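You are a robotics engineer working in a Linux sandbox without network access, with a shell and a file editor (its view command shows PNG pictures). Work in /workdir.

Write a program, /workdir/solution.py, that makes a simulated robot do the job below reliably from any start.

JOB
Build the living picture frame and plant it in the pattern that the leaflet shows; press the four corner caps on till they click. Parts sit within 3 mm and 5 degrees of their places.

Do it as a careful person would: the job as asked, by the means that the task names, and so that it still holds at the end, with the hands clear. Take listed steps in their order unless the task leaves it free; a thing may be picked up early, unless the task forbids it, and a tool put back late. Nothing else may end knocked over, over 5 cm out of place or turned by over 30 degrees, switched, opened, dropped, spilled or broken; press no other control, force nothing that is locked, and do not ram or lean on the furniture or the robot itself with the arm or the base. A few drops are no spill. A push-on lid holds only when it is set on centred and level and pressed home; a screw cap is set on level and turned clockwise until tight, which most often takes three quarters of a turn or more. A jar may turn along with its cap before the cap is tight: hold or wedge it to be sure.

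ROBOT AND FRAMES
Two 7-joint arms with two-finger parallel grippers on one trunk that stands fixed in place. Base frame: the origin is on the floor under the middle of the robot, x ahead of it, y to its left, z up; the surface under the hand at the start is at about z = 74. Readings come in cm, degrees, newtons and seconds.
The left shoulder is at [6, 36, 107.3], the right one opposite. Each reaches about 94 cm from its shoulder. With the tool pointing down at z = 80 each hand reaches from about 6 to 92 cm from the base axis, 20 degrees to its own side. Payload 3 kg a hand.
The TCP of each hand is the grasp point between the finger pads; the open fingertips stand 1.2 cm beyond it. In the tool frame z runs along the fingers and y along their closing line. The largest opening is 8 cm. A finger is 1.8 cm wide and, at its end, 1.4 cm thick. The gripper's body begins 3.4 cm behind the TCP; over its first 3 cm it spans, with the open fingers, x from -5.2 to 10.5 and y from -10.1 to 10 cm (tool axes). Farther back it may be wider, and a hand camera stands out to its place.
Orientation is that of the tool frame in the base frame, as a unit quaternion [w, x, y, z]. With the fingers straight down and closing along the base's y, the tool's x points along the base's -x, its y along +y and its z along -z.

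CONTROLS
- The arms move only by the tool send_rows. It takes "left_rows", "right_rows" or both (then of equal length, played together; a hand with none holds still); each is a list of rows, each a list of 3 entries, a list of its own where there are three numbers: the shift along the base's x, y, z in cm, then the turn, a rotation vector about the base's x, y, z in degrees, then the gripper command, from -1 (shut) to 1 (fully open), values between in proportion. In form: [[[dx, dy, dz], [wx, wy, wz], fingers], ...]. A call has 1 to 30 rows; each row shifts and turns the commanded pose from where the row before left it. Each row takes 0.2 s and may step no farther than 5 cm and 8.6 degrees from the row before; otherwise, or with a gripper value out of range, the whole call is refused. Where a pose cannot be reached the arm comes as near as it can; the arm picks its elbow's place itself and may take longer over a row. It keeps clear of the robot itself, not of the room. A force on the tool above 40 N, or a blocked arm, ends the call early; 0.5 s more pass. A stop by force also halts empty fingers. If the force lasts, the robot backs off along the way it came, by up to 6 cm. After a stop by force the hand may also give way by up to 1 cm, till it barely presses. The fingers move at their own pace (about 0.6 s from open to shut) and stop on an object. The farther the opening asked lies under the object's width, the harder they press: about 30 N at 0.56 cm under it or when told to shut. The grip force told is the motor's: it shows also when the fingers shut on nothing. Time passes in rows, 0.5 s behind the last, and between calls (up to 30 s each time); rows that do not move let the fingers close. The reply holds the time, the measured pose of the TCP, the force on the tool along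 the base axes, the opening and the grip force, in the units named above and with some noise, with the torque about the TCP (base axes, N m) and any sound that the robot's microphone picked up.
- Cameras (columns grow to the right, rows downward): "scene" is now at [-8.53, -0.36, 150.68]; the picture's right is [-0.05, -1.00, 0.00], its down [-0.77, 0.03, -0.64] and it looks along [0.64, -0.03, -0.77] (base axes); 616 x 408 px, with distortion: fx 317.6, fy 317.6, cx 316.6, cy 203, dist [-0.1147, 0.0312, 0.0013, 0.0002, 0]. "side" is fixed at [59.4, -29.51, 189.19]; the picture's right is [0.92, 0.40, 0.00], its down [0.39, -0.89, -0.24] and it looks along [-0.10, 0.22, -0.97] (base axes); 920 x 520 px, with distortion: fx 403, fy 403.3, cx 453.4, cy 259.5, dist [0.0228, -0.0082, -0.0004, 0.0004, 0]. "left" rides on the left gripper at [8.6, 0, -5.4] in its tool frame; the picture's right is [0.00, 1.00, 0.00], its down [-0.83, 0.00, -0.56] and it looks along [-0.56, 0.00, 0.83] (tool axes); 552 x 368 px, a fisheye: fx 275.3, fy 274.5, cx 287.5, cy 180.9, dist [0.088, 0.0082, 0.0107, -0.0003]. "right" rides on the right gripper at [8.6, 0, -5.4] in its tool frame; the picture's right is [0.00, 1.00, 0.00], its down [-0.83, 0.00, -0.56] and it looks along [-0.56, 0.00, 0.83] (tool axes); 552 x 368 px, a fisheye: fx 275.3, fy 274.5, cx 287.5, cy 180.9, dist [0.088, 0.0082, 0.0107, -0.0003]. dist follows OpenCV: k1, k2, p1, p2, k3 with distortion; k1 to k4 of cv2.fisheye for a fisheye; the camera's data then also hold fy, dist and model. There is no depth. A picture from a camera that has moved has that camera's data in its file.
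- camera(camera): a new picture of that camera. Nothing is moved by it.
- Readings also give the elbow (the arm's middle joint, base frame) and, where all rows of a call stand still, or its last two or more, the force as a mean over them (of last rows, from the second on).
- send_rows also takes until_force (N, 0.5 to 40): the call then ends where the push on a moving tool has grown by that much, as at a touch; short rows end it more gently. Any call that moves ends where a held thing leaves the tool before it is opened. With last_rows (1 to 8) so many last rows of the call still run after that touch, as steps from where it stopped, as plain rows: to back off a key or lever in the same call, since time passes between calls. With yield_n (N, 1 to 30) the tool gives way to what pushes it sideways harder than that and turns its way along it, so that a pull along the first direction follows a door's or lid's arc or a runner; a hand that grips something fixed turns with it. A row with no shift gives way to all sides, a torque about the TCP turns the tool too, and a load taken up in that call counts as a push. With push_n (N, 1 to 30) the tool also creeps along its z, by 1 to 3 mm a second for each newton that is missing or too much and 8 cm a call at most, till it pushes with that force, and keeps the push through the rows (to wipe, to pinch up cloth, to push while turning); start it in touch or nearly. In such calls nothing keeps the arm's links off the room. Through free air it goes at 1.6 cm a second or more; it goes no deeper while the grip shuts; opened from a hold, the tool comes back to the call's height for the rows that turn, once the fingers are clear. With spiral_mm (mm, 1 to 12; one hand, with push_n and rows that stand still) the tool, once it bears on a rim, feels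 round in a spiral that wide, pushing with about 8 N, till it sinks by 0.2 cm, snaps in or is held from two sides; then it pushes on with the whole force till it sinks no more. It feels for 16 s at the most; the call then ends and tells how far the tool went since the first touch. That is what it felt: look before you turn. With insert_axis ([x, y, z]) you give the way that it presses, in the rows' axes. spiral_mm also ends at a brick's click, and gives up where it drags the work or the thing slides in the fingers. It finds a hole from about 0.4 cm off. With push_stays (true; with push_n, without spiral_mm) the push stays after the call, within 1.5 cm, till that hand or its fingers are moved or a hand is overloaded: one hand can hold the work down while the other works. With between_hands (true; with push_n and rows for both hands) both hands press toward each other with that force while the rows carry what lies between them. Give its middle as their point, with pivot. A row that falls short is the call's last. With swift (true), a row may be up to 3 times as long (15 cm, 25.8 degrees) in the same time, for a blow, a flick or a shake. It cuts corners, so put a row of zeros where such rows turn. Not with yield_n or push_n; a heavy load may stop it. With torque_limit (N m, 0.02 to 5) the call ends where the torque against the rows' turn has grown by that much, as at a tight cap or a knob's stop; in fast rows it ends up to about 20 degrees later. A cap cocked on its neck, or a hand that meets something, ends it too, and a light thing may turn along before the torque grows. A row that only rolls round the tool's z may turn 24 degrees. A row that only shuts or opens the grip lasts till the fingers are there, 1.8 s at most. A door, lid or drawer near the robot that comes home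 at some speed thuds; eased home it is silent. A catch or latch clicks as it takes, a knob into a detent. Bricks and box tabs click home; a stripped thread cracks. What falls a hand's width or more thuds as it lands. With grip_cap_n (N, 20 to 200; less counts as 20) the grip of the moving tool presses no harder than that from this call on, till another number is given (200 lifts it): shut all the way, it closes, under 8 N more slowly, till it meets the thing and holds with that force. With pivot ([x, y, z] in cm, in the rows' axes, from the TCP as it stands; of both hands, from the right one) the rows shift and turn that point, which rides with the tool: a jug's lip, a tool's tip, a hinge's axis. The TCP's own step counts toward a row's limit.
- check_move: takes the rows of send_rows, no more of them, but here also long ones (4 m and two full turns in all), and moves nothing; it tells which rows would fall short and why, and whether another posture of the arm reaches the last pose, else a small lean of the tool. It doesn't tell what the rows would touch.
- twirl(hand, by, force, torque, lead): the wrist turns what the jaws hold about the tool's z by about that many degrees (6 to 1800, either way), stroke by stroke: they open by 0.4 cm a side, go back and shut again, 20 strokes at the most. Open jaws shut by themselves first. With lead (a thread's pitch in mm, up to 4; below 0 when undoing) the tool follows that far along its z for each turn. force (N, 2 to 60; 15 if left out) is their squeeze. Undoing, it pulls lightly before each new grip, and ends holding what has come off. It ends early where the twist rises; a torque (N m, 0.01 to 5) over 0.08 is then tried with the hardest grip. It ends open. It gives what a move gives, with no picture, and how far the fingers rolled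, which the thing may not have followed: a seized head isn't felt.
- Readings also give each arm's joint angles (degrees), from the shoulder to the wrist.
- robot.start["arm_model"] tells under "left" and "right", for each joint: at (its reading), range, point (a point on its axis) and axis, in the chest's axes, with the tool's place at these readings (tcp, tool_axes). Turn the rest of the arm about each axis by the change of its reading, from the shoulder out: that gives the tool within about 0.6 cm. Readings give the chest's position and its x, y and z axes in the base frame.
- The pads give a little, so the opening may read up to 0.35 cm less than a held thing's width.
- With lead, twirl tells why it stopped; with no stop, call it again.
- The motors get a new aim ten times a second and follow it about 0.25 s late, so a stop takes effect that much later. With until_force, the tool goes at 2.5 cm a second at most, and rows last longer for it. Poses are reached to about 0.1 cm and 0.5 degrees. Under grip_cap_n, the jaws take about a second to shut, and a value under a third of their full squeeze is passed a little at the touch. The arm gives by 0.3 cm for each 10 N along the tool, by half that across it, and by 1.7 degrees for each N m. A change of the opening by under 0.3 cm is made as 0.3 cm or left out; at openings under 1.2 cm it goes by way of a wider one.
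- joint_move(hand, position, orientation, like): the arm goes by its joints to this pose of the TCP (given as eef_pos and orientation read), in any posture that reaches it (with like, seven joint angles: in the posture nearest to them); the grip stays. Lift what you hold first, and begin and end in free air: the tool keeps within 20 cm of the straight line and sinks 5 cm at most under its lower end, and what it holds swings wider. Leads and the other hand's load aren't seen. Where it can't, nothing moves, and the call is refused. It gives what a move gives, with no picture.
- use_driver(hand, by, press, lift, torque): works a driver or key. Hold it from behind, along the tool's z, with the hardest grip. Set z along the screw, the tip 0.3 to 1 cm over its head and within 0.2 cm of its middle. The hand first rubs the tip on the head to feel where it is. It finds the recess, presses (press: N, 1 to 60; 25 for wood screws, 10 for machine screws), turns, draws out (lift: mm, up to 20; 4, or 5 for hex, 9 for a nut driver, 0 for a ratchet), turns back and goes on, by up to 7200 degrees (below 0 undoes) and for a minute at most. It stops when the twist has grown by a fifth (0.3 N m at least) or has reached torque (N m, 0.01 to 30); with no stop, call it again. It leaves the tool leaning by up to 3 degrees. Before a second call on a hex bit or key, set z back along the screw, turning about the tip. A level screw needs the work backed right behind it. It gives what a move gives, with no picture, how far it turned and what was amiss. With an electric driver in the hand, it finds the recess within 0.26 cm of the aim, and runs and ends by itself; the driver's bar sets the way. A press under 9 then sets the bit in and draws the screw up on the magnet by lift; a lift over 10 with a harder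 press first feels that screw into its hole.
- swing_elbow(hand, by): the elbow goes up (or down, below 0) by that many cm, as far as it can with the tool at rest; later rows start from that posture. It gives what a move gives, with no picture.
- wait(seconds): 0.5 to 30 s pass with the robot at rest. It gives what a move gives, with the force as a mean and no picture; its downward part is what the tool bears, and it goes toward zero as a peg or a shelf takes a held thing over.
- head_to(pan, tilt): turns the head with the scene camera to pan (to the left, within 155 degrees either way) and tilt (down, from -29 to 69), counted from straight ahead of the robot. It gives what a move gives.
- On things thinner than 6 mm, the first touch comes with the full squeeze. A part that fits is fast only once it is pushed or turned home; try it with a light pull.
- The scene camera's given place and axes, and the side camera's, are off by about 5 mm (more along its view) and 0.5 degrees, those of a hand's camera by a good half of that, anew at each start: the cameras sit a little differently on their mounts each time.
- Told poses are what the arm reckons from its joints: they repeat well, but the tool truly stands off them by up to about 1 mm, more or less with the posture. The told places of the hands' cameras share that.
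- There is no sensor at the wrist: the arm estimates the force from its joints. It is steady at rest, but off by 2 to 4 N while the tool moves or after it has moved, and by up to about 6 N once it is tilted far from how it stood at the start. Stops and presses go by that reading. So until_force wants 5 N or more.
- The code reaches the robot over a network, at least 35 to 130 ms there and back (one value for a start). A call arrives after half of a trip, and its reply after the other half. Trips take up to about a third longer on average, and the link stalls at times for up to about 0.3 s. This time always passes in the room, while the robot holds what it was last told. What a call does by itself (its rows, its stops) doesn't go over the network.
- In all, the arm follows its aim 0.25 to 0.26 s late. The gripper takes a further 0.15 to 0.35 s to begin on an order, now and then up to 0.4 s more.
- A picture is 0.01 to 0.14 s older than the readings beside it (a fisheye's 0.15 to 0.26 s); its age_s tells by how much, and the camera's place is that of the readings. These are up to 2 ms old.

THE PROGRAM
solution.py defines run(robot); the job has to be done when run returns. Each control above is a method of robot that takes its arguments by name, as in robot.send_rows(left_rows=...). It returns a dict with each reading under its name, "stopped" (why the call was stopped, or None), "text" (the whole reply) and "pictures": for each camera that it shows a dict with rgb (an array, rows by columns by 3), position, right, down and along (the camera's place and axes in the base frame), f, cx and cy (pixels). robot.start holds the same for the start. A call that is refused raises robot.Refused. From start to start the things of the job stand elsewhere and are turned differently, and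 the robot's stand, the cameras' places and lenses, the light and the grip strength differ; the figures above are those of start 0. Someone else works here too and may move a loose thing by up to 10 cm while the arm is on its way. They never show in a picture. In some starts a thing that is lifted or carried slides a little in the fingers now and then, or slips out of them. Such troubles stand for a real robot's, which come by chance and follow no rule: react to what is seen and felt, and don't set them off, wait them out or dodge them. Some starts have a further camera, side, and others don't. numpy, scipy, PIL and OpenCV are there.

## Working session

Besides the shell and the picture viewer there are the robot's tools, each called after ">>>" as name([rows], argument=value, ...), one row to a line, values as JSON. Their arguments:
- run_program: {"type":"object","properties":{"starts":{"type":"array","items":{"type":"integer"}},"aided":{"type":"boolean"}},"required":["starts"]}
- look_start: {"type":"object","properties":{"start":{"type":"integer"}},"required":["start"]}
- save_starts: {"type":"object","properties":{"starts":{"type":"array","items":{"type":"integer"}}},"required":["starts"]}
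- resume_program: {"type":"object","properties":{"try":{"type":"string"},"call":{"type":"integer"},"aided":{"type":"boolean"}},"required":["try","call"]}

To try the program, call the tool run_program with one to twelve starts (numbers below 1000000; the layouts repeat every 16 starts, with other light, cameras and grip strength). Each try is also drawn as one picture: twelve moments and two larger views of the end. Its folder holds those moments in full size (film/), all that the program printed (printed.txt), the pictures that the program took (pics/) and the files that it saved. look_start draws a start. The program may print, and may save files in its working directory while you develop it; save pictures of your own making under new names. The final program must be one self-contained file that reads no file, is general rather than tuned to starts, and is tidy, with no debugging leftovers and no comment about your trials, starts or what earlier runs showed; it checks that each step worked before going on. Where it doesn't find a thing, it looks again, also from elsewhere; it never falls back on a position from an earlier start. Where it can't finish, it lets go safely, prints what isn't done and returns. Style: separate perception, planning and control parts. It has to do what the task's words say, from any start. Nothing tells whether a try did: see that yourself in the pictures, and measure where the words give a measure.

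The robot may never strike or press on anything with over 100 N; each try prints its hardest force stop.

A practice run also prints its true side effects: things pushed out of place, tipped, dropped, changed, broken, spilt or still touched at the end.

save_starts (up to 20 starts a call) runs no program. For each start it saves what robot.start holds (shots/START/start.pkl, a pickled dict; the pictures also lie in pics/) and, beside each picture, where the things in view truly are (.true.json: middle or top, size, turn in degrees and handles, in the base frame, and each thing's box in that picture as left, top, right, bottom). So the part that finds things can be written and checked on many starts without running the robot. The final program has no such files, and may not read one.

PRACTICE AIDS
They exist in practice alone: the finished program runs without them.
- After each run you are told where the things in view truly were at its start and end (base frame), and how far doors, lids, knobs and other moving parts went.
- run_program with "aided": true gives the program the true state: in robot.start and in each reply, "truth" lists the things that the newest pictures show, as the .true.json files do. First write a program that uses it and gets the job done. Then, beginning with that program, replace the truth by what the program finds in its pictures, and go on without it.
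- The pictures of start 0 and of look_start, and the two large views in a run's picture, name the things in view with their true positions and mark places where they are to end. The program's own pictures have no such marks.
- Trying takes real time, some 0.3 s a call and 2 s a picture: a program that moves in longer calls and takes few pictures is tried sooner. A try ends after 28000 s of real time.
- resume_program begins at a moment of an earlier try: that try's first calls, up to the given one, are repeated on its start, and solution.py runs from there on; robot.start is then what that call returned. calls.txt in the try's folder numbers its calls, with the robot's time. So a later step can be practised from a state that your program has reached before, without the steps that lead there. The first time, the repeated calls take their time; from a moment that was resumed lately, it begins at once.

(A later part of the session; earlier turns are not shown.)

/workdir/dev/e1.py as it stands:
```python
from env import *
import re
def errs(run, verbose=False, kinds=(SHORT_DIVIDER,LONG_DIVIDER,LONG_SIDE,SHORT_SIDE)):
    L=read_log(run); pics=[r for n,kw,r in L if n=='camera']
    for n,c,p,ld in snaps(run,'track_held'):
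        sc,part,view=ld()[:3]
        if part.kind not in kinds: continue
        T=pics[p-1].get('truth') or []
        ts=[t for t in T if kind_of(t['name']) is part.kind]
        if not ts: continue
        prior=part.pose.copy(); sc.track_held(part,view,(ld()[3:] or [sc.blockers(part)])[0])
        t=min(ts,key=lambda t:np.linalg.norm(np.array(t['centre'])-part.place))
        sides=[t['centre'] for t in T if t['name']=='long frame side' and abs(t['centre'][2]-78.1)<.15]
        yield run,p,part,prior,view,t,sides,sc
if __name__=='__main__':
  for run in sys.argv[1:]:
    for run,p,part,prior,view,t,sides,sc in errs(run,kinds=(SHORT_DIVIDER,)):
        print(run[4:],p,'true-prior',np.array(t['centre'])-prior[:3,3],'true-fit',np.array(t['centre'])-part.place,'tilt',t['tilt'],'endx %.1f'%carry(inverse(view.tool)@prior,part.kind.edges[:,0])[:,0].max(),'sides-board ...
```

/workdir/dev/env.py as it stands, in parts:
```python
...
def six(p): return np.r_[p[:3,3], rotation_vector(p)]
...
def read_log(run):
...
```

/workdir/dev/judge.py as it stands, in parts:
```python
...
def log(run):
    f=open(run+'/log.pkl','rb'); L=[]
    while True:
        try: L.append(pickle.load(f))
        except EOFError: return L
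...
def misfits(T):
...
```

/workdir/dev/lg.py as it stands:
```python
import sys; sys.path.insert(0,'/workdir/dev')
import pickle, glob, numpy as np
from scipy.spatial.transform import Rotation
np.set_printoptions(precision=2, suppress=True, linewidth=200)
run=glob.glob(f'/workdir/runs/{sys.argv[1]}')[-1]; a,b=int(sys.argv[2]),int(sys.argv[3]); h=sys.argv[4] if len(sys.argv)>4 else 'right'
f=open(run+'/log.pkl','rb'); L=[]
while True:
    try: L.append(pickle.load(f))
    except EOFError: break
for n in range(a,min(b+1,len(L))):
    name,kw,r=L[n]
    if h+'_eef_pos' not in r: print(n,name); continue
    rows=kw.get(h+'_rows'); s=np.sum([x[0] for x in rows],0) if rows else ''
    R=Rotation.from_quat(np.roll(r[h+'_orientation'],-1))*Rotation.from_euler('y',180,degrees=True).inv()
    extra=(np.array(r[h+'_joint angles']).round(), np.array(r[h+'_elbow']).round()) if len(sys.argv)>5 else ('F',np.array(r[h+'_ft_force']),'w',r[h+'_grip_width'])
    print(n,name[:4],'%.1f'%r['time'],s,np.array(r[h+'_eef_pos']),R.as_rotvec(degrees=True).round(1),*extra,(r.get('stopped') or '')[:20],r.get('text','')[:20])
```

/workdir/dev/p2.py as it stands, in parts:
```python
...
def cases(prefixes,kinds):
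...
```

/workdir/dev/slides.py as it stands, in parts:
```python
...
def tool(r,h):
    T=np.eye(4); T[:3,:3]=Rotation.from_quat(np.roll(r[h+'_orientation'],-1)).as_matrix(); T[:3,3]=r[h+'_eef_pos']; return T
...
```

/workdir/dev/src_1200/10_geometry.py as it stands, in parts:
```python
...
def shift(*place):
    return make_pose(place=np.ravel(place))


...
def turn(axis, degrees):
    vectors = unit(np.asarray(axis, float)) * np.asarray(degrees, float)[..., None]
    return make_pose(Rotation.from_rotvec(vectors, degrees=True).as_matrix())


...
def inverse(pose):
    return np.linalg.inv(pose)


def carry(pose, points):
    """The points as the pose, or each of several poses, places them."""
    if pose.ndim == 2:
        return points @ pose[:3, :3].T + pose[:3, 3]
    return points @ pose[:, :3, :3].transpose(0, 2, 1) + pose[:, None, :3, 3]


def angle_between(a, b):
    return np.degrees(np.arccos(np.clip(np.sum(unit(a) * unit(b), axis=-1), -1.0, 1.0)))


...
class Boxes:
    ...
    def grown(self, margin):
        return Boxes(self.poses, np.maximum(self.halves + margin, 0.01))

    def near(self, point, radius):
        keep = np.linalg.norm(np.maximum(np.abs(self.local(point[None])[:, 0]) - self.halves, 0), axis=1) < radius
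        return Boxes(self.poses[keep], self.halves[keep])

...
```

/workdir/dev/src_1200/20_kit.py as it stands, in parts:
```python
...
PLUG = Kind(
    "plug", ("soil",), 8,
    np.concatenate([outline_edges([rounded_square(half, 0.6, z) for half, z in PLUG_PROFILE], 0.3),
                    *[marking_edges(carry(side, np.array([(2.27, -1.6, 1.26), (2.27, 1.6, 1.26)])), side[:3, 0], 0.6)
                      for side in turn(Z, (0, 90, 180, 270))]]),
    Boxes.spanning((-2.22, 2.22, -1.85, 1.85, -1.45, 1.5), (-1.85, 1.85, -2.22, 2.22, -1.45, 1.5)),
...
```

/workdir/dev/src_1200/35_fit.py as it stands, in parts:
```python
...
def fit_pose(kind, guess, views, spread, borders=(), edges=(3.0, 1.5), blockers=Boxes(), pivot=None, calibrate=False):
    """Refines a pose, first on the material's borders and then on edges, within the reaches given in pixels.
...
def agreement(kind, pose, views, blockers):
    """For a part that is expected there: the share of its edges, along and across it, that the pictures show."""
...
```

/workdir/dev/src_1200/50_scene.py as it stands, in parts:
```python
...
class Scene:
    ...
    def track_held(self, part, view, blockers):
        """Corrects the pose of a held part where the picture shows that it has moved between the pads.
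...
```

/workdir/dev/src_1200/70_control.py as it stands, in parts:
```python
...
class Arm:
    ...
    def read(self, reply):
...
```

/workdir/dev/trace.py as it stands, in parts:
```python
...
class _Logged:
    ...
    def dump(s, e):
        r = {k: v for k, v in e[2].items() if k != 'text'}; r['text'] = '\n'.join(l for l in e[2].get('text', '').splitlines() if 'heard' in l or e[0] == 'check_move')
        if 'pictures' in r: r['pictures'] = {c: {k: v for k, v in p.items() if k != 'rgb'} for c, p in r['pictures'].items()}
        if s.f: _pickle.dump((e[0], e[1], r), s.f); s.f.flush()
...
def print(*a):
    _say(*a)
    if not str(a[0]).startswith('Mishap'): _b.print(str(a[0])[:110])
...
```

```bash
cd /workdir; python3 dev/lg.py 028_start57 386 400 left; sed -n 75,93p runs/028_start57/trace.txt | cut -c1-260
```

```text
386 send 599.9 [ -0.04 -11.98  -6.03] [72.03  4.14 85.56] [ -0.1   0.1 -89.8] F [ 2.4 -0.7 -1.8] w 0.75  
387 wait 601.0  [72.04  4.14 85.58] [  0.    0.  -89.8] F [ 2.4 -0.1 -2.4] w 0.75  
388 camera
389 send 603.2 [ 0.05 -0.03 -1.24] [72.11  4.03 84.36] [  0.4   0.4 -89.8] F [ 2.8 -1.  -1. ] w 0.75  
390 send 604.3 [-0.02  0.08 -0.42] [72.09  4.16 83.91] [  0.4   0.4 -89.4] F [ 1.6 -1.2  0.3] w 0.75  
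391 send 605.3 [-0.   -0.03 -0.37] [72.07  4.15 83.58] [ -0.1   0.1 -89.4] F [ 2.5 -1.4  0.5] w 0.75  
392 send 606.2 [ 0.01 -0.01 -0.39] [72.08  4.04 83.2 ] [  0.4  -0.4 -89.3] F [ 1.9 -0.9 -1.3] w 0.75  
393 send 610.6 [ 0.    0.   -5.28] [72.16  4.03 78.87] [  0.4  -0.4 -89.3] F [3.8 0.5 2.9] w 0.75 stopped in row 19 (l 
394 send 620.2 [0. 0. 0.] [71.38  4.2  78.46] [  1.5   0.6 -91.1] F [ 0.7 -1.6  0.6] w 0.75 stopped in row 4 (le 
395 send 620.9 [0.   0.   0.15] [71.38  4.2  78.5 ] [  1.5   0.6 -91. ] F [ 0.7 -0.9 -0.6] w 0.75  
396 send 621.9 [0. 0. 0.] [71.37  4.24 78.62] [  1.5   0.6 -91. ] F [ 0.6  0.2 -0.1] w 1.75  
397 wait 623.0  [71.37  4.24 78.61] [  1.5   0.6 -91. ] F [ 0.7  0.1 -0.2] w 1.75  
398 send 624.8 [0.  0.  6.5] [71.39  4.18 85.03] [  1.5   0.6 -91. ] F [ 0.6 -1.  -0.4] w 1.75  
399 wait 626.0  [71.39  4.19 85.04] [  1.5   0.6 -91. ] F [ 0.3 -0.8 -0.5] w 1.75  
400 camera
[259 p45 390s] PLAN 8.5s cap [90.6, -45.8, 74.8] t0 -> None r c10.0 o4.0 k0 g[0.1, 0.1, 1.7] yaw -5>-20 tilt 25>25
[262 p46 403s]   track True [ 0.03 -0.01 -0.01  0.    0.01  0.36] sup 0.95
[267 p46 411s]   hold 1.64
[272 p47 418s]   held [-0.02  0.   -0.01 -0.21  0.25  0.14] sup 0.93
[291 p51 444s] search 1.5s dropped [] new ['cap [77.9, -32.3, 75.7] t0'] missing [] MB 278
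[291 p51 444s] PLAN 0.7s cap [77.9, -32.3, 75.7] t0 -> cap at x -6.4, y 12.2 of the board r c2.1 o4.0 k0 g[-0.3, 0.0, 0.8] yaw 1>45 tilt 0>0
[294 p52 450s]   track True [ 0.01 -0.03 -0.   -0.   -0.01  0.05] sup 0.98
[299 p52 458s]   hold 1.69
[304 p53 467s]   held [-0.01  0.   -0.01 -0.01 -0.17 -0.02] sup 0.92
[304 p53 467s]   board [ 0.05  0.01 -0.06] 0.87 [ 0.02 -0.07  0.27]
[308 p53 472s]   lined [-0.02  0.01] [-0.13 -0.06  0.21]
[309 p53 474s]   rise 0.14 [0.03 0.02] F [-0.9  0.2  1.9]
[313 p53 477s] !! ['heard: snap'] None
[317 p53 482s] PLAN 6.5s None
[330 p57 506s] search 1.7s dropped [] new ['cap [52.2, -45.6, 74.7] t0'] missing [] MB 278
[345 p61 530s]   board [-0.  0. -0.] 0.94 [ 0.07 -0.06  0.22]
[345 p61 530s]   among 4.6s [ 0.03  0.01 -0.39]
[345 p61 530s] search 0.4s dropped [] new [] missing [] MB 278
[345 p61 530s] PLAN 0.8s cap [52.2, -45.6, 74.7] t0 -> cap at x -6.4, y -12.2 of the board r c1.7 o4.0 k0 g[-0.0, -0.3, 0.8] yaw -89>15 tilt 0>0
```

```bash
cd /workdir; ls runs; cat > dev/pe2.py <<'EOF'
import sys,re; sys.path.insert(0,'/workdir/dev')
from judge import *
rows=[]
for run in sorted(sum((glob.glob(f'/workdir/runs/{a}*') for a in sys.argv[1:]),[])):
    if not os.path.exists(run+'/log.pkl'): continue
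    L=log(run); T=L[-1][2].get('truth'); tr=open(run+'/trace.txt').read()
    if not T or 'built and planted' not in tr: continue
    M=misfits(T['things'] if isinstance(T,dict) else T)
    for blk in tr.split('PLAN')[1:]:
        m=re.match(r'.*plug \[.*?t(\d+) -> \w+ plug at x (\S+), y (\S+) of the board (\w) .*g\[(.*?)\] yaw (\S+)>(\S+) tilt (\d+)>(\d+)',blk)
        if not m or 'examine True' not in blk: continue
        s=np.array([float(m[2]),float(m[3])]); mm=min([k for k in M if k[0]=='plug'],key=lambda k:np.linalg.norm(k[2]-s))
        g=np.array(eval(m[5])); held=re.findall(r'held \[(.*?)\]',blk)[-1]
        rows.append((np.linalg.norm(mm[3]),run[14:],s,mm[3],int(m[1]),m[4],np.linalg.norm(g[:2]),g[2],m[7],int(m[9]),np.array(held.split(),float)))
rows.sort(key=lambda r:-r[0])
for r in rows[:25]: print('%.2f'%r[0],*r[1:6],'off %.1f z %.1f'%r[6:8],'yaw',r[8],'tilt',r[9],r[10])
e=np.array([r[0] for r in rows]); t=np.array([r[9] for r in rows]); o=np.array([r[6] for r in rows])
for lo,hi in ((0,5),(5,15),(15,25),(25,50)): k=(t>=lo)&(t<hi); print('tilt',lo,hi,k.sum(),np.sqrt((e[k]**2).mean()).round(3),e[k].max().round(2))
for lo,hi in ((0,.2),(.2,.5),(.5,.8),(.8,2)): k=(o>=lo)&(o<hi); print('off',lo,hi,k.sum(),np.sqrt((e[k]**2).mean()).round(3),e[k].max().round(2))
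EOF
python3 dev/pe2.py 02
```

```text
002_start1
007_start0
008_start17
008_start18
008_start19
008_start20
008_start21
008_start25
008_start27
008_start30
008_start31
009_start0
010_start0
010_start1
010_start10
010_start4
010_start7
010_start8
011_start0
011_start1
011_start10
011_start12
011_start4
011_start7
013_start15
013_start2
013_start3
014_start3
015_start0
015_start14
015_start15
015_start3
015_start9
016_start14
017_start14
018_start0
019_start0
020_start37
020_start38
020_start41
020_start45
020_start46
020_start47
021_start46
022_start35
022_start39
022_start41
022_start42
022_start44
022_start46
023_start32
023_start33
023_start34
023_start36
023_start41
023_start44
027_start103
027_start107
027_start152
027_start155
027_start41
027_start44
028_start51
028_start53
028_start54
028_start57
028_start58
028_start61
028_start62
028_start63
0.33 028_start57 [-2.9 -2.9] [ 0.26 -0.19] 0 l off 1.0 z 1.8 yaw -1 tilt 30 [-0.03  0.    0.01 -1.06  1.7   0.63]
0.26 027_start107 [-2.9 -2.9] [0.15 0.21] 14 l off 0.0 z 1.8 yaw -90 tilt 0 [-0.08  0.02 -0.02 -0.21 -0.01  0.12]
0.25 027_start155 [-2.9 -8.7] [ 0.25 -0.02] 0 l off 0.0 z 1.8 yaw -90 tilt 0 [-0.    0.01  0.01 -0.07 -0.32  0.08]
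0.25 023_start32 [-2.9 -2.9] [-0.04  0.25] 0 l off 0.0 z 1.8 yaw -90 tilt 0 [-0.06  0.01 -0.01 -0.01 -0.43  0.02]
0.24 027_start155 [2.9 2.9] [0.22 0.1 ] 0 l off 0.0 z 1.8 yaw -90 tilt 0 [-0.04  0.02 -0.02 -0.12  0.27  0.08]
0.24 022_start35 [ 2.9 -2.9] [-0.03  0.24] 0 l off 0.0 z 1.8 yaw -90 tilt 0 [-0.14  0.01 -0.05 -0.04  2.2   0.04]
0.23 023_start33 [2.9 2.9] [-0.18  0.14] 0 l off 0.0 z 1.8 yaw -90 tilt 0 [-0.06  0.   -0.01  0.06 -0.03 -0.02]
0.22 027_start152 [2.9 2.9] [0.22 0.05] 0 l off 0.0 z 1.8 yaw -90 tilt 0 [-0.07  0.02 -0.02 -0.16 -0.37  0.09]
0.22 027_start44 [-2.9 -8.7] [ 0.2 -0.1] 0 l off 0.3 z 1.8 yaw -90 tilt 10 [ 0.13  0.02 -0.35 -0.17 -5.32  0.14]
0.22 027_start107 [-2.9  2.9] [0.02 0.21] 0 l off 0.0 z 1.8 yaw -90 tilt 0 [ 0.05  0.02  0.2  -0.09 -4.95  0.02]
0.21 028_start63 [-2.9 -2.9] [ 0.2  -0.07] 20 l off 0.3 z 1.8 yaw -0 tilt 10 [ 0.03  0.    0.04 -0.25  1.53  0.14]
0.21 028_start62 [-2.9  2.9] [ 0.2  -0.05] 17 l off 0.3 z 1.8 yaw -0 tilt 10 [ 0.03 -0.01 -0.   -2.17  2.04  0.46]
0.20 020_start37 [ 2.9 -2.9] [ 0.12 -0.16] 0 l off 0.0 z 1.8 yaw -90 tilt 0 [ 0.01  0.    0.01 -0.04 -0.22 -0.  ]
0.20 022_start46 [ 2.9 -2.9] [-0.06  0.19] 0 l off 0.0 z 1.8 yaw -93 tilt 0 [-0.17 -0.   -0.04  0.11 -4.76 -0.11]
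0.19 020_start41 [-2.9  8.7] [0.17 0.1 ] 1 l off 0.0 z 1.8 yaw -1 tilt 0 [ 0.03  0.02  0.02 -0.11 -0.26  0.09]
0.19 020_start41 [2.9 8.7] [0.07 0.18] 0 l off 0.0 z 1.8 yaw -1 tilt 0 [-0.04  0.02 -0.   -0.18 -0.22  0.12]
0.19 022_start46 [-2.9 -8.7] [-0.19  0.02] 18 l off 1.0 z 1.8 yaw -3 tilt 30 [-0.23  0.01  0.16 -0.08  3.52  0.06]
0.19 027_start44 [2.9 2.9] [0.04 0.18] 0 l off 0.0 z 1.8 yaw -90 tilt 0 [-0.13  0.01 -0.03 -0.09  0.27  0.07]
0.19 028_start53 [-2.9  8.7] [0.18 0.04] 0 l off 0.0 z 1.8 yaw -0 tilt 0 [-0.   -0.   -0.01 -0.75  0.01  0.01]
0.18 020_start37 [2.9 2.9] [0.12 0.14] 13 l off 0.0 z 1.8 yaw -90 tilt 0 [-0.07  0.   -0.01 -0.04 -0.46  0.04]
0.17 022_start35 [ 2.9 -8.7] [-0.1   0.14] 0 l off 0.0 z 1.8 yaw -90 tilt 0 [-0.04  0.01  0.   -0.06 -0.41  0.05]
0.17 027_start44 [2.9 8.7] [-0.15  0.08] 0 l off 0.0 z 1.8 yaw 1 tilt 0 [-0.03  0.05 -0.18 -0.45  0.37  0.09]
0.16 028_start62 [-2.9  8.7] [ 0.06 -0.15] 0 l off 0.3 z 1.8 yaw -0 tilt 10 [ 0.04 -0.   -0.02 -2.13  0.42  0.38]
0.16 028_start57 [ 2.9 -8.7] [0.14 0.08] 0 l off 0.6 z 1.8 yaw -1 tilt 20 [-0.01  0.01  0.03 -0.32  1.21  0.13]
0.16 028_start58 [ 2.9 -2.9] [-0.09 -0.13] 0 l off 0.0 z 1.8 yaw -90 tilt 0 [-0.03 -0.   -0.01 -0.29 -0.12 -0.  ]
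tilt 0 5 145 0.106 0.26
tilt 5 15 48 0.105 0.22
tilt 15 25 8 0.081 0.16
tilt 25 50 7 0.167 0.33
off 0 0.2 145 0.106 0.26
off 0.2 0.5 48 0.105 0.22
off 0.5 0.8 8 0.081 0.16
off 0.8 2 7 0.167 0.33
```

```bash
cd /workdir; cat >> dev/pe2.py <<'EOF'
print('in tool axes (ahead, left)')
A=np.array([[np.cos(np.radians(float(r[8])))*r[3][0]+np.sin(np.radians(float(r[8])))*r[3][1],-np.sin(np.radians(float(r[8])))*r[3][0]+np.cos(np.radians(float(r[8])))*r[3][1]] for r in rows])
y=np.abs([float(r[8]) for r in rows])>45
for name,kk in (('yaw0',~y),('yaw90',y)):
  for lo,hi in ((0,5),(5,15),(15,25),(25,50)):
    k=(t>=lo)&(t<hi)&kk
    if k.any(): print(name,'tilt',lo,hi,k.sum(),'mean',A[k].mean(0),'sd',A[k].std(0))
EOF
python3 dev/pe2.py 028 | tail -9;  python3 dev/pe2.py 02 | tail -9; cat dev/p7.py; cat dev/p2.py | head -60
```

```text
off 0.8 2 3 0.204 0.33
in tool axes (ahead, left)
yaw0 tilt 0 5 13 mean [ 0.02 -0.01] sd [0.07 0.04]
yaw0 tilt 5 15 6 mean [ 0.08 -0.06] sd [0.1  0.07]
yaw0 tilt 15 25 3 mean [0.06 0.05] sd [0.06 0.03]
yaw0 tilt 25 50 3 mean [ 0.14 -0.03] sd [0.1  0.11]
yaw90 tilt 0 5 29 mean [0. 0.] sd [0.06 0.05]
yaw90 tilt 5 15 9 mean [0.04 0.01] sd [0.06 0.06]
yaw90 tilt 15 25 1 mean [ 0.02 -0.05] sd [0. 0.]
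in tool axes (ahead, left)
yaw0 tilt 0 5 41 mean [ 0.01 -0.01] sd [0.07 0.07]
yaw0 tilt 5 15 17 mean [ 0.04 -0.  ] sd [0.08 0.08]
yaw0 tilt 15 25 7 mean [0.03 0.02] sd [0.06 0.04]
yaw0 tilt 25 50 6 mean [ 0.07 -0.03] sd [0.14 0.09]
yaw90 tilt 0 5 104 mean [-0.01  0.02] sd [0.08 0.07]
yaw90 tilt 5 15 31 mean [0.02 0.03] sd [0.06 0.06]
yaw90 tilt 15 25 1 mean [ 0.02 -0.05] sd [0. 0.]
yaw90 tilt 25 50 1 mean [ 0.05 -0.05] sd [0. 0.]
from p2 import *
C=cases(['023','027'],KINDS)
for k in KINDS:
    E=[]
    for run,p,sc,part,view,bl,t in C:
        if part.kind is not k: continue
        pr=part.pose; sc.track_held(part,view,bl); d=six(inverse(view.tool)@part.pose@inverse(pr)@view.tool)
        E.append([d[0],d[2],d[4],0 if t is None else t['tilt']-part.tilt])
    E=np.array(E); print(k.name,len(E),'sd',E.std(0),'max',np.abs(E).max(0))
from e1 import *
import env
def cases(prefixes,kinds):
    out=[]
    for run in sorted(os.path.basename(r) for a in prefixes for r in glob.glob(f'/workdir/runs/{a}*')):
        L=read_log(run); pics=[r for n,kw,r in L if n=='camera']
        for n,c,p,ld in snaps(run,'track_held'):
            a=ld(); sc,part,view=a[:3]
            if part.kind not in kinds or len(a)<4: continue
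            ts=[t for t in pics[p-1].get('truth') or [] if kind_of(t['name']) is part.kind]
            out.append((run,p,sc,part,view,a[3],min(ts,key=lambda t:np.linalg.norm(np.array(t['centre'])-part.place),default=None)))
    return out
def plug_model(profile,bevel=True):
    e=[outline_edges([rounded_square(half, 0.6, z) for half, z in profile], 0.3)]
    h,z=profile[2]
    if bevel:
        for a in range(0,360,90):
            T=turn(Z,a); e.append(marking_edges(carry(T,np.array([(h,-1.6,z),(h,1.6,z)])),T[:3,0],.6))
    return np.concatenate(e)
if __name__=='__main__':
  C=cases(['022','023','027'],(PLUG,)); print(len(C))
  for name,bevel,spread,reach in (('now',0,(.1,.03,.05,.44,1,.44),(4,3,2)),('roll',0,(.1,.03,.05,3,2,.44),(8,5,3,2)),('bevel',1,(.1,.03,.05,3,2,.44),(8,5,3,2)),('bevel2',1,(.1,.03,.1,3,3,1),(6,4,3,2))):
    PLUG.edges=plug_model(PLUG_PROFILE,bevel); E=[]
    for run,p,sc,part,view,bl,t in C:
        bl=bl.grown(-.05).near(part.place,15); it=inverse(view.tool)@part.pose
        fits=[fit_pose(PLUG,view.tool@turn(X,r)@turn(Y,q)@it,[view],spread,(),reach,bl,view.tool) for r,q in ([(0,0)] if name=='now' else [(0,0),(4,0),(-4,0),(0,4),(0,-4)])]
        sco=[agreement(PLUG,f,[view],bl) for f in fits]; f=fits[np.argmax(sco)]
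        true=np.array(t['centre'])-f[:3,2]*(t['size'][2]/2-1.5); E.append([*view.tool[:3,:3].T@(true-f[:3,3]),t['tilt']-angle_between(f[:3,2],Z),max(sco)])
    E=np.array(E); print(name,'mean',E.mean(0),'sd',E.std(0),'max',np.abs(E).max(0),'min agree',np.sort(E[:,4])[:4])
```

```bash
cd /workdir/dev; cat > p8.py <<'EOF'
from p2 import *
from judge import misfits
C=cases(['028'],(PLUG,)); rows=[]
fin={}
for run,p,sc,part,view,bl,t in C:
    if run not in fin:
        T=read_log(run)[-1][2]['truth']; fin[run]=[m for m in misfits(T) if m[0]=='plug']
    sc.track_held(part,view,bl); f=part.pose
    true=np.array(t['centre'])-f[:3,2]*(t['size'][2]/2-1.5)
    loc=carry(inverse(sc.bench.board),part.place)[:2]
    m=min(fin[run],key=lambda m:np.linalg.norm(m[2]-loc))
    if np.linalg.norm(m[2]-loc)>1.5: continue
    rows.append((run,p,true-f[:3,3],m[3],angle_between(view.tool[:3,2],-Z),t['tilt'],part.tilt,t['size']))
for run in fin:
    R=[r for r in rows if r[0]==run]; mean=np.median([r[2] for r in R],0)
    for r in R: print(r[0][4:],r[1],'held err',r[2]-mean,'final',r[3],'tool %.0f true tilt %d est %.1f'%r[4:7], '  <<<' if np.linalg.norm(r[3])>.15 else '')
EOF
time python3 p8.py
```

```text
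start51 69 held err [-0.08  0.03 -0.  ] final [ 0.03 -0.05] tool 0 true tilt 0 est 0.4 
start51 72 held err [0.05 0.05 0.03] final [-0.01  0.05] tool 0 true tilt 0 est 0.3 
start51 75 held err [0.07 0.06 0.  ] final [ 0.04 -0.05] tool 0 true tilt 0 est 0.9 
start51 78 held err [-0.05 -0.01 -0.04] final [-0.    0.05] tool 0 true tilt 0 est 0.1 
start51 81 held err [ 0.   -0.03  0.05] final [ 0.03 -0.11] tool 10 true tilt 0 est 0.7 
start51 84 held err [-0.    0.01 -0.02] final [ 0.09 -0.01] tool 1 true tilt 0 est 0.1 
start51 87 held err [ 0.06 -0.03  0.01] final [ 0.04 -0.01] tool 1 true tilt 1 est 1.0 
start51 90 held err [-0.03 -0.1  -0.14] final [-0.   -0.01] tool 0 true tilt 1 est 0.3 
start53 67 held err [0.02 0.03 0.02] final [ 0.08 -0.06] tool 0 true tilt 0 est 0.8 
start53 70 held err [-0.04 -0.04 -0.02] final [-0.02  0.04] tool 0 true tilt 1 est 0.1 
start53 73 held err [-0.01  0.04  0.03] final [-0.02  0.04] tool 1 true tilt 0 est 0.4 
start53 76 held err [-0.01 -0.06  0.02] final [-0.02  0.04] tool 0 true tilt 1 est 0.1 
start53 79 held err [ 0.06  0.03 -0.03] final [0.18 0.04] tool 0 true tilt 1 est 0.8   <<<
start53 82 held err [-0.01 -0.02 -0.05] final [0.08 0.04] tool 0 true tilt 0 est 1.1 
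start53 85 held err [ 0.01 -0.02  0.05] final [ 0.08 -0.06] tool 10 true tilt 1 est 1.4 
start53 88 held err [ 0.05  0.02 -0.07] final [ 0.08 -0.06] tool 0 true tilt 0 est 0.2 
start54 68 held err [-0.1  -0.03  0.03] final [0.04 0.03] tool 0 true tilt 0 est 0.4 
start54 71 held err [0.01 0.02 0.02] final [ 0.   -0.07] tool 1 true tilt 0 est 0.3 
start54 74 held err [ 0.    0.08 -0.05] final [ 0.06 -0.07] tool 0 true tilt 1 est 0.8 
start54 77 held err [-0.    0.01 -0.08] final [-0.08  0.03] tool 0 true tilt 0 est 0.3 
start54 80 held err [-0.07 -0.   -0.02] final [ 0.04 -0.04] tool 0 true tilt 1 est 0.9 
start54 83 held err [-0.04 -0.08 -0.04] final [0.1  0.06] tool 10 true tilt 0 est 0.7 
start54 86 held err [ 0.   -0.02  0.04] final [-0.04 -0.14] tool 10 true tilt 1 est 3.2 
start54 89 held err [0.01 0.   0.05] final [0.02 0.06] tool 0 true tilt 1 est 0.9 
start57 81 held err [-0.04  0.    0.04] final [-0.08 -0.02] tool 0 true tilt 0 est 0.3 
start57 84 held err [-0.01 -0.    0.04] final [-0.01 -0.02] tool 0 true tilt 1 est 0.7 
start57 87 held err [-0.    0.02 -0.04] final [-0.04 -0.02] tool 10 true tilt 0 est 0.5 
start57 90 held err [ 0.08 -0.06  0.04] final [0.14 0.08] tool 20 true tilt 0 est 1.2   <<<
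start57 93 held err [-0.04  0.    0.03] final [0.12 0.01] tool 0 true tilt 1 est 0.7 
start57 96 held err [ 0.02 -0.07 -0.09] final [-0.01 -0.09] tool 0 true tilt 1 est 0.3 
start57 99 held err [ 0.08 -0.03 -0.03] final [ 0.26 -0.19] tool 30 true tilt 1 est 2.2   <<<
start57 102 held err [ 0.    0.01 -0.05] final [ 0.04 -0.09] tool 10 true tilt 1 est 0.5 
start58 67 held err [-0.03 -0.01  0.04] final [0.02 0.07] tool 0 true tilt 1 est 1.4 
start58 70 held err [ 0.   -0.03  0.01] final [0.07 0.07] tool 0 true tilt 0 est 0.5 
start58 73 held err [ 0.    0.02 -0.05] final [-0.09 -0.13] tool 0 true tilt 0 est 0.4   <<<
start58 76 held err [ 0.05 -0.    0.03] final [-0.04 -0.03] tool 0 true tilt 0 est 0.8 
start58 79 held err [-0.03 -0.02 -0.01] final [0.02 0.02] tool 0 true tilt 1 est 0.5 
start58 82 held err [-0.01  0.01  0.01] final [-0.03  0.02] tool 0 true tilt 0 est 1.3 
start58 85 held err [ 0.03  0.03 -0.02] final [0.01 0.12] tool 1 true tilt 0 est 0.6 
start58 88 held err [-0.    0.   -0.08] final [0.06 0.02] tool 20 true tilt 2 est 1.0 
start61 67 held err [ 0.02 -0.05  0.02] final [-0.    0.04] tool 0 true tilt 0 est 0.9 
start61 70 held err [ 0.01 -0.01 -0.01] final [-0.02  0.04] tool 0 true tilt 0 est 0.6 
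start61 73 held err [-0.05  0.07  0.04] final [-0.04  0.04] tool 0 true tilt 0 est 0.5 
start61 76 held err [ 0.02 -0.04 -0.08] final [-0.05 -0.06] tool 0 true tilt 1 est 0.0 
start61 79 held err [-0.08 -0.    0.01] final [-0.   -0.05] tool 0 true tilt 0 est 0.4 
start61 82 held err [-0.05  0.    0.01] final [0.08 0.05] tool 10 true tilt 1 est 0.9 
start61 85 held err [ 0.03  0.01 -0.09] final [-0.04 -0.05] tool 10 true tilt 1 est 0.2 
start61 88 held err [-0.01  0.06 -0.05] final [0.05 0.05] tool 0 true tilt 0 est 0.6 
start62 81 held err [-0.04 -0.03 -0.  ] final [-0.04 -0.01] tool 0 true tilt 0 est 1.2 
start62 84 held err [-0.01  0.02  0.  ] final [-0.1  -0.01] tool 0 true tilt 0 est 1.1 
start62 87 held err [-0.07 -0.06 -0.01] final [-0.06 -0.01] tool 0 true tilt 0 est 0.5 
start62 90 held err [-0.01  0.01  0.  ] final [-0.12 -0.01] tool 10 true tilt 1 est 1.8 
start62 93 held err [ 0.01 -0.01  0.  ] final [ 0.06 -0.15] tool 10 true tilt 0 est 2.3   <<<
start62 96 held err [ 0.01  0.04 -0.01] final [ 0.2  -0.05] tool 10 true tilt 1 est 3.3   <<<
start62 99 held err [0.02 0.04 0.02] final [0.04 0.05] tool 11 true tilt 1 est 1.0 
start62 102 held err [ 0.14 -0.03 -0.13] final [-0.02  0.05] tool 20 true tilt 0 est 1.7 
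start63 68 held err [ 0.   -0.04 -0.05] final [-0.1  -0.02] tool 10 true tilt 0 est 0.3 
start63 71 held err [-0.03  0.03  0.01] final [-0.05 -0.02] tool 20 true tilt 0 est 0.4 
start63 74 held err [ 0.05 -0.03 -0.01] final [0.1  0.08] tool 30 true tilt 0 est 0.8 
start63 77 held err [ 0.02  0.   -0.05] final [-0.06  0.08] tool 0 true tilt 1 est 0.1 
start63 80 held err [-0.07 -0.02  0.02] final [-0.1  -0.07] tool 0 true tilt 0 est 0.6 
start63 83 held err [-0.05 -0.   -0.08] final [ 0.05 -0.07] tool 10 true tilt 0 est 1.1 
start63 86 held err [-0.    0.    0.02] final [ 0.2  -0.07] tool 10 true tilt 1 est 1.8   <<<
start63 89 held err [0.03 0.01 0.02] final [0.04 0.03] tool 30 true tilt 0 est 0.7 
real	0m22.683s
user	0m21.841s
sys	0m0.614s
```

```bash
cd /workdir; cat src/35_fit.py; cat dev/e1.py | head -40
```

```text
# ======================================================================
# Perception: fitting a model to the edges in pictures
# ======================================================================

EDGE_NOISE = 1.5                                             # pixels
POSTURE_NOISE = np.array([0.03, 0.03, 0.03, 0.06, 0.06, 0.06])   # of a camera's told pose
MOUNT_NOISE = np.array([0.3, 0.3, 0.7, 0.35, 0.35, 0.35])
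SEARCH_STEP = 0.5                                            # pixels


class Trace:
    """The edges of a model that one view should show, and where that view has them."""

    def __init__(self, kind, pose, view, blockers):
        points, directions, first, second = kind.edges.transpose(1, 0, 2)
        eye = carry(inverse(pose), view.pose[:3, 3])
        rays = unit(points - eye)
        facing = np.stack([-(first * rays).sum(1), -(second * rays).sum(1)])
        outline = (facing.max(0) > 0) & (facing.min(0) <= 0)
        bend = (first * second).sum(1)
        marking = (bend > 0.999) & (facing.min(0) > 0.25)
        crease = (bend < 0.75) & (facing.min(0) > 0.18)
        across = unit(np.cross(directions, rays))
        across *= np.where((across * (first + second)).sum(1) < 0, -1, 1)[:, None]
        points = points + kind.rounding * (np.where(outline[:, None], across, unit(first + second))
                                           - (first + second) / (1 + bend)[:, None]) * ~marking[:, None]
        keep = np.flatnonzero(outline | marking | crease)
        own = (kind.core + kind.crown.grown(0.15)).moved(pose)
        keep = keep[view.shows(carry(pose, points[keep]), blockers + own)]
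        self.kind, self.view, self.points = kind, view, points[keep]
        self.outline, self.crosswise = outline[keep], np.abs(directions[keep, 0]) < 0.7
        grazing = (bend < 0.5) & (facing.max(0) < 0.18)
        self.trust = np.select([outline & grazing, crease], [0.25, 0.5], 1.0)[keep]
        self.pixels = view.project(carry(pose, self.points))
        along = unit(view.project(carry(pose, self.points + 0.01 * directions[keep])) - self.pixels)
        outward = view.project(carry(pose, self.points + 0.01 * across[keep])) - self.pixels
        self.normals = along[:, ::-1] * (1, -1)
        self.normals *= np.where((self.normals * outward).sum(1) < 0, -1, 1)[:, None]
        self.offsets = self.weights = np.zeros(len(keep))

    def profiles(self, image, offsets):
        along = self.normals[:, ::-1] * (1, -1)
        lines = self.pixels[:, None] + offsets[:, None] * self.normals[:, None]
        return sum(sample(image, lines + side * along[:, None]) for side in (-1.0, 0.0, 1.0)) / 3

    def take_peaks(self, strength, offsets, reach):
        """Keeps the strongest peak of each line, nearer ones preferred."""
        inner = strength[:, 1:-1]
        peaks = (inner >= strength[:, :-2]) & (inner > strength[:, 2:])
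        merit = peaks * inner * np.exp(-0.5 * (offsets[1:-1] / (0.7 * reach)) ** 2)
        rows, best = np.arange(len(merit)), merit.argmax(1) + 1
        left, top, right = (strength[rows, best + side] for side in (-1, 0, 1))
        between = np.clip(0.5 * (left - right) / np.minimum(left - 2 * top + right, -1e-9), -1, 1)
        self.offsets = offsets[best] + between * (offsets[1] - offsets[0])
        return np.where(merit.max(1) > 0, top, 0.0)

    def find_edges(self, reach):
        """Looks along each normal for a step in colour."""
        offsets = np.arange(-reach - 1.5, reach + 1.6, SEARCH_STEP)
        colours = self.profiles(self.view.sharp, offsets)
        steps = colours[:, 2:] - colours[:, :-2]
        grey = steps.mean(2, keepdims=True)
        strength = np.linalg.norm(grey + 2.0 * (steps - grey), axis=2)
        top = self.take_peaks(strength, offsets[1:-1], reach)
        floor = 1.5 * self.view.grain + 0.8
        self.weights = np.clip(top / floor - 1, 0, 1) * self.trust

    def find_borders(self, reach):
        """Looks along each outline's normal for the place where the part's material ends."""
        offsets = np.arange(-reach - 4.0, reach + 4.1, 1.0)
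        share = self.profiles(self.view.material(*self.kind.materials), offsets)
        kernel = np.array([[1, 1, 1, 0, -1, -1, -1]], np.float32) / 3
        strength = cv2.filter2D(share, -1, kernel)[:, 3:-3] if len(share) else share[:, 3:-3]
        self.weights = np.clip(2 * self.take_peaks(strength, offsets[3:-3], reach) - 0.4, 0, 1) * self.outline

    def linearise(self, pose, pivot, camera):
        """Misfits in pixels, and how they change with small motions about the pivot and of the camera."""
        points = carry(inverse(camera) @ pose, self.points)
        pixels = self.view.lens(points + np.array([np.zeros(3), X, Y, Z])[:, None] * 1e-3)
        slope = ((pixels[1:] - pixels[0]) * self.normals).sum(2).T / 1e-3
        misfit = ((pixels[0] - self.pixels) * self.normals).sum(1) - self.offsets
        own = slope @ camera[:3, :3].T @ pivot[:3, :3]
        arms = carry(inverse(pivot) @ pose, self.points)
        return misfit, np.c_[own, np.radians(np.cross(arms, own))], -np.c_[slope, np.radians(np.cross(points, slope))]

    def matches(self, tolerance):
        """For each point, whether an edge lies within about so many pixels of it."""
        self.find_edges(2.5)
        return self.weights / self.trust * np.exp(-0.5 * (self.offsets / tolerance) ** 2)

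    def votes(self):
        """For each point of the outline: whether an edge lies there, the material's share inside and outside,
        and whether the point belongs to an end of the part."""
        shares = self.profiles(self.view.material(*self.kind.materials), np.array([-3.0, 3.0]))
        return np.c_[self.matches(1.2), shares, self.crosswise][self.outline]


def fit_pose(kind, guess, views, spread, borders=(), edges=(3.0, 1.5), blockers=Boxes(), pivot=None, calibrate=False):
    """Refines a pose, first on the material's borders and then on edges, within the reaches given in pixels.

    The spread tells how far the guess may be off along and about the pivot's axes, which are the base
    frame's unless told otherwise. With calibrate, the mount of the views' camera is corrected as well.
    """
    pivot = shift(guess[:3, 3]) if pivot is None else pivot
    eye, pose, offset = views[0].eye, guess, inverse(pivot) @ guess
    noise = np.r_[spread, MOUNT_NOISE if calibrate else np.full(6, 1e-4), np.tile(POSTURE_NOISE, len(views))]
    state = np.zeros(len(noise))
    if calibrate:
        state[6:12] = np.r_[eye.correction[:3, 3], rotation_vector(eye.correction)]
    for finder, reach in [(Trace.find_borders, r) for r in borders] + [(Trace.find_edges, r) for r in edges]:
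        traces = [Trace(kind, pose, view, blockers) for view in views]
        for trace in traces:
            finder(trace, reach)
        for tolerance in (reach, 0.6 * reach, 0.4 * reach):
            normal, pull = np.diag(noise ** -2.0), -state / noise ** 2
            for index, trace in enumerate(traces):
                own = np.arange(6) + 12 + 6 * index
                misfit, by_model, by_camera = trace.linearise(pose, pivot, trace.view.pose @ small_motion(state[own]))
                weights = trace.weights / (1 + (misfit / tolerance) ** 2) ** 2 / EDGE_NOISE ** 2
                rows, columns = np.c_[by_model, by_camera, by_camera], np.r_[:12, own]
                normal[np.ix_(columns, columns)] += rows.T @ (rows * weights[:, None])
                pull[columns] -= rows.T @ (weights * misfit)
            step = np.linalg.solve(normal, pull)
            state += step
            pivot = pivot @ small_motion(step[:6])
            pose = pivot @ offset
            if calibrate:
                eye.correction = small_motion(state[6:12])
    return pose


def support(kind, pose, views, blockers=Boxes()):
    """How well outline and colour bear a part out, from 0 to 1. Little outline in view counts as little support.

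    A slat's long edges fit anywhere along it, so its ends have to fit as well.
    """
    edge, inside, outside, ends = np.concatenate([Trace(kind, pose, view, blockers).votes() for view in views]).T
    votes, count = edge * (0.7 + 0.3 * inside), max(len(edge), 15)
    by_edges = votes.sum() / count
    if kind.is_slat and ends.sum() > 5:
        by_edges = min(by_edges, 0.4 * by_edges + 0.6 * votes @ ends / ends.sum() + 0.1)
    by_colour = (edge * np.maximum(inside, 0.3) + inside * (1 - outside)).sum() / (2 * count)
    return float(by_edges + by_colour) / 2


def agreement(kind, pose, views, blockers):
    """For a part that is expected there: the share of its edges, along and across it, that the pictures show."""
    traces = [Trace(kind, pose, view, blockers) for view in views]
    found, crosswise = np.concatenate([np.c_[trace.matches(2.0), trace.crosswise] for trace in traces]).T
    share = found.sum() / max(len(found), 15, 0.04 * len(kind.edges))
    groups = [group for group in (found[crosswise > 0], found[crosswise == 0]) if len(group) > 5]
    return float(min([share] + [(share + group.mean()) / 2 + 0.05 for group in groups]))


def filling(kind, pose, views, blockers):
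    """How much of what lies just inside a part's outline looks like its material."""
    inside = np.concatenate([Trace(kind, pose, view, blockers).votes()[:, 1] for view in views])
    return float(inside.sum() / max(len(inside), 5))
from env import *
import re
def errs(run, verbose=False, kinds=(SHORT_DIVIDER,LONG_DIVIDER,LONG_SIDE,SHORT_SIDE)):
    L=read_log(run); pics=[r for n,kw,r in L if n=='camera']
    for n,c,p,ld in snaps(run,'track_held'):
        sc,part,view=ld()[:3]
        if part.kind not in kinds: continue
        T=pics[p-1].get('truth') or []
        ts=[t for t in T if kind_of(t['name']) is part.kind]
        if not ts: continue
        prior=part.pose.copy(); sc.track_held(part,view,(ld()[3:] or [sc.blockers(part)])[0])
        t=min(ts,key=lambda t:np.linalg.norm(np.array(t['centre'])-part.place))
        sides=[t['centre'] for t in T if t['name']=='long frame side' and abs(t['centre'][2]-78.1)<.15]
        yield run,p,part,prior,view,t,sides,sc
if __name__=='__main__':
  for run in sys.argv[1:]:
    for run,p,part,prior,view,t,sides,sc in errs(run,kinds=(SHORT_DIVIDER,)):
        print(run[4:],p,'true-prior',np.array(t['centre'])-prior[:3,3],'true-fit',np.array(t['centre'])-part.place,'tilt',t['tilt'],'endx %.1f'%carry(inverse(view.tool)@prior,part.kind.edges[:,0])[:,0].max(),'sides-board',(np.array(sides)-sc.bench.board[:3,3])[:,0] if sides else '', 'h %.1f'%(prior[2,3]-77.8))
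```

```bash
cd /workdir/dev; cat > p9.py <<'EOF'
from p2 import *
C=cases(['022','023','027','028'],(PLUG,)); rows=[]
for run,p,sc,part,view,bl,t in C:
    prior=part.pose; b=bl.grown(-.05).near(part.place,15)
    pads = view.tool @ shift(0, 0, 0.3) @ turn(Y, np.degrees(np.arctan2(-view.tool[2, 0], -view.tool[2, 2])))
    stay=fit_pose(PLUG,prior,[view],(.1,.03,.07,.6,.6,.44),(),(5,3,2),b,pads)
    sc.track_held(part,view,bl); f=part.pose
    d=six(inverse(pads)@f@inverse(prior)@pads)
    tl=lambda q:angle_between(q[:3,2],Z)
    rows.append((run[4:],p,angle_between(view.tool[:3,2],-Z),t['tilt'],tl(prior),tl(stay),tl(f),agreement(PLUG,stay,[view],b),agreement(PLUG,f,[view],b),d))
pickle.dump(rows,open('/tmp/p9.pkl','wb'))
for r in rows:
    if max(r[3],r[6])>1.5: print(*r[:2],'tool %.0f true %d prior %.1f stay %.1f free %.1f  ag %.2f %.2f'%r[2:9],r[9])
for lo,hi in ((0,5),(5,15),(15,50)):
    D=np.array([r[9] for r in rows if lo<=r[2]<hi and r[3]<=1 and r[4]<1]); print(lo,len(D),D.mean(0),D.std(0))
EOF
time python3 p9.py
```

```text
start32 72 tool 0 true 0 prior 0.2 stay 0.2 free 2.0  ag 0.79 0.82 [-0.04  0.01 -0.01 -1.04 -1.72 -0.1 ]
start32 92 tool 0 true 4 prior 0.3 stay 0.0 free 3.3  ag 0.66 0.76 [-0.1   0.01 -0.04 -0.18  3.   -0.  ]
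start32 95 tool 0 true 4 prior 0.2 stay 0.4 free 4.0  ag 0.68 0.86 [-0.14  0.01 -0.04  0.38  4.18  0.04]
start32 98 tool 1 true 2 prior 0.4 stay 0.4 free 1.8  ag 0.65 0.83 [-0.07  0.01 -0.04  1.28  1.81 -0.04]
start33 83 tool 1 true 3 prior 0.7 stay 0.8 free 1.8  ag 0.84 0.87 [-0.08  0.01 -0.01  1.35  0.42  0.01]
start33 94 tool 0 true 1 prior 0.2 stay 0.5 free 1.6  ag 0.81 0.84 [-0.02  0.01  0.   -1.02 -0.96  0.01]
start34 71 tool 0 true 3 prior 0.0 stay 0.1 free 2.7  ag 0.72 0.79 [-0.07  0.02 -0.05  2.49  1.16  0.1 ]
start34 80 tool 0 true 4 prior 0.3 stay 0.5 free 3.4  ag 0.48 0.71 [-0.12  0.02 -0.03 -0.5   3.39  0.02]
start34 83 tool 10 true 4 prior 0.3 stay 0.1 free 4.0  ag 0.43 0.66 [-0.06  0.01  0.01 -1.01  4.14  0.  ]
start34 86 tool 0 true 1 prior 0.4 stay 0.7 free 1.8  ag 0.73 0.76 [ 0.04  0.01  0.04 -1.12 -0.85  0.04]
start36 67 tool 0 true 0 prior 0.2 stay 0.1 free 1.6  ag 0.81 0.83 [ 0.    0.01 -0.   -1.67  0.11 -0.01]
start36 76 tool 0 true 3 prior 0.3 stay 0.3 free 2.6  ag 0.82 0.89 [-0.1   0.01 -0.01 -2.77  0.52 -0.03]
start36 79 tool 10 true 3 prior 0.1 stay 0.3 free 3.7  ag 0.78 0.85 [-0.01  0.01 -0.    3.46  1.02  0.01]
start107 84 tool 10 true 2 prior 0.4 stay 0.7 free 2.7  ag 0.73 0.76 [-0.05  0.01  0.   -2.23  0.81 -0.01]
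start107 90 tool 0 true 5 prior 0.5 stay 0.8 free 2.4  ag 0.67 0.72 [-0.06  0.02 -0.04 -2.01  0.05 -0.04]
start152 77 tool 0 true 3 prior 0.3 stay 0.2 free 2.0  ag 0.87 0.91 [-0.08  0.01 -0.03 -2.34 -0.11 -0.06]
start152 95 tool 0 true 2 prior 0.1 stay 0.2 free 2.5  ag 0.47 0.83 [-0.12  0.   -0.07 -2.01  1.68 -0.03]
start155 80 tool 0 true 3 prior 0.2 stay 0.2 free 3.3  ag 0.65 0.84 [-0.06  0.   -0.03 -3.31  0.99  0.03]
start155 95 tool 10 true 5 prior 0.4 stay 0.3 free 3.5  ag 0.51 0.75 [-0.08  0.    0.   -0.39  3.7   0.03]
start155 98 tool 0 true 4 prior 0.2 stay 0.4 free 3.9  ag 0.70 0.77 [ 0.01  0.   -0.01 -2.66 -2.58 -0.07]
start44 72 tool 0 true 3 prior 0.1 stay 0.1 free 3.5  ag 0.42 0.72 [ 0.    0.04 -0.21 -3.47  0.48 -0.13]
start44 75 tool 0 true 2 prior 0.2 stay 0.2 free 2.8  ag 0.52 0.72 [ 0.05  0.05 -0.25 -2.91 -0.43 -0.33]
start44 93 tool 10 true 5 prior 0.3 stay 0.4 free 5.2  ag 0.37 0.72 [-0.13  0.03 -0.07 -2.95 -3.93  0.09]
start54 86 tool 10 true 1 prior 0.1 stay 0.1 free 3.2  ag 0.64 0.69 [ 0.04  0.02  0.06 -2.34  2.29  0.12]
start57 99 tool 30 true 1 prior 0.4 stay 0.5 free 2.2  ag 0.72 0.77 [-0.02  0.01  0.   -1.24  1.7   0.01]
start58 88 tool 20 true 2 prior 0.3 stay 0.5 free 1.0  ag 0.84 0.86 [-0.    0.   -0.01  0.29 -0.69  0.08]
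start62 90 tool 10 true 1 prior 0.5 stay 0.7 free 1.8  ag 0.74 0.75 [ 0.    0.02 -0.05 -1.34 -0.26  0.01]
start62 93 tool 10 true 0 prior 0.1 stay 0.2 free 2.3  ag 0.73 0.73 [ 0.04  0.01 -0.02 -2.16  0.42  0.02]
start62 96 tool 10 true 1 prior 0.4 stay 0.6 free 3.3  ag 0.79 0.79 [ 0.04  0.    0.   -2.21  2.04  0.08]
start62 102 tool 20 true 0 prior 0.3 stay 0.3 free 1.7  ag 0.74 0.76 [ 0.04  0.01  0.02 -0.28 -1.92  0.01]
start63 86 tool 10 true 1 prior 0.3 stay 0.4 free 1.8  ag 0.76 0.78 [ 0.03  0.    0.05 -0.27  1.53  0.1 ]
0 85 [-0.01  0.01  0.   -0.37 -0.12  0.01] [0.02 0.01 0.02 0.5  0.44 0.04]
5 25 [-0.01  0.01  0.   -0.54  0.23  0.02] [0.03 0.01 0.03 0.82 0.83 0.05]
15 6 [-0.02  0.    0.02 -0.34  0.23 -0.01] [0.03 0.   0.01 0.46 1.2  0.04]
real	0m47.555s
user	0m46.045s
sys	0m1.403s
```

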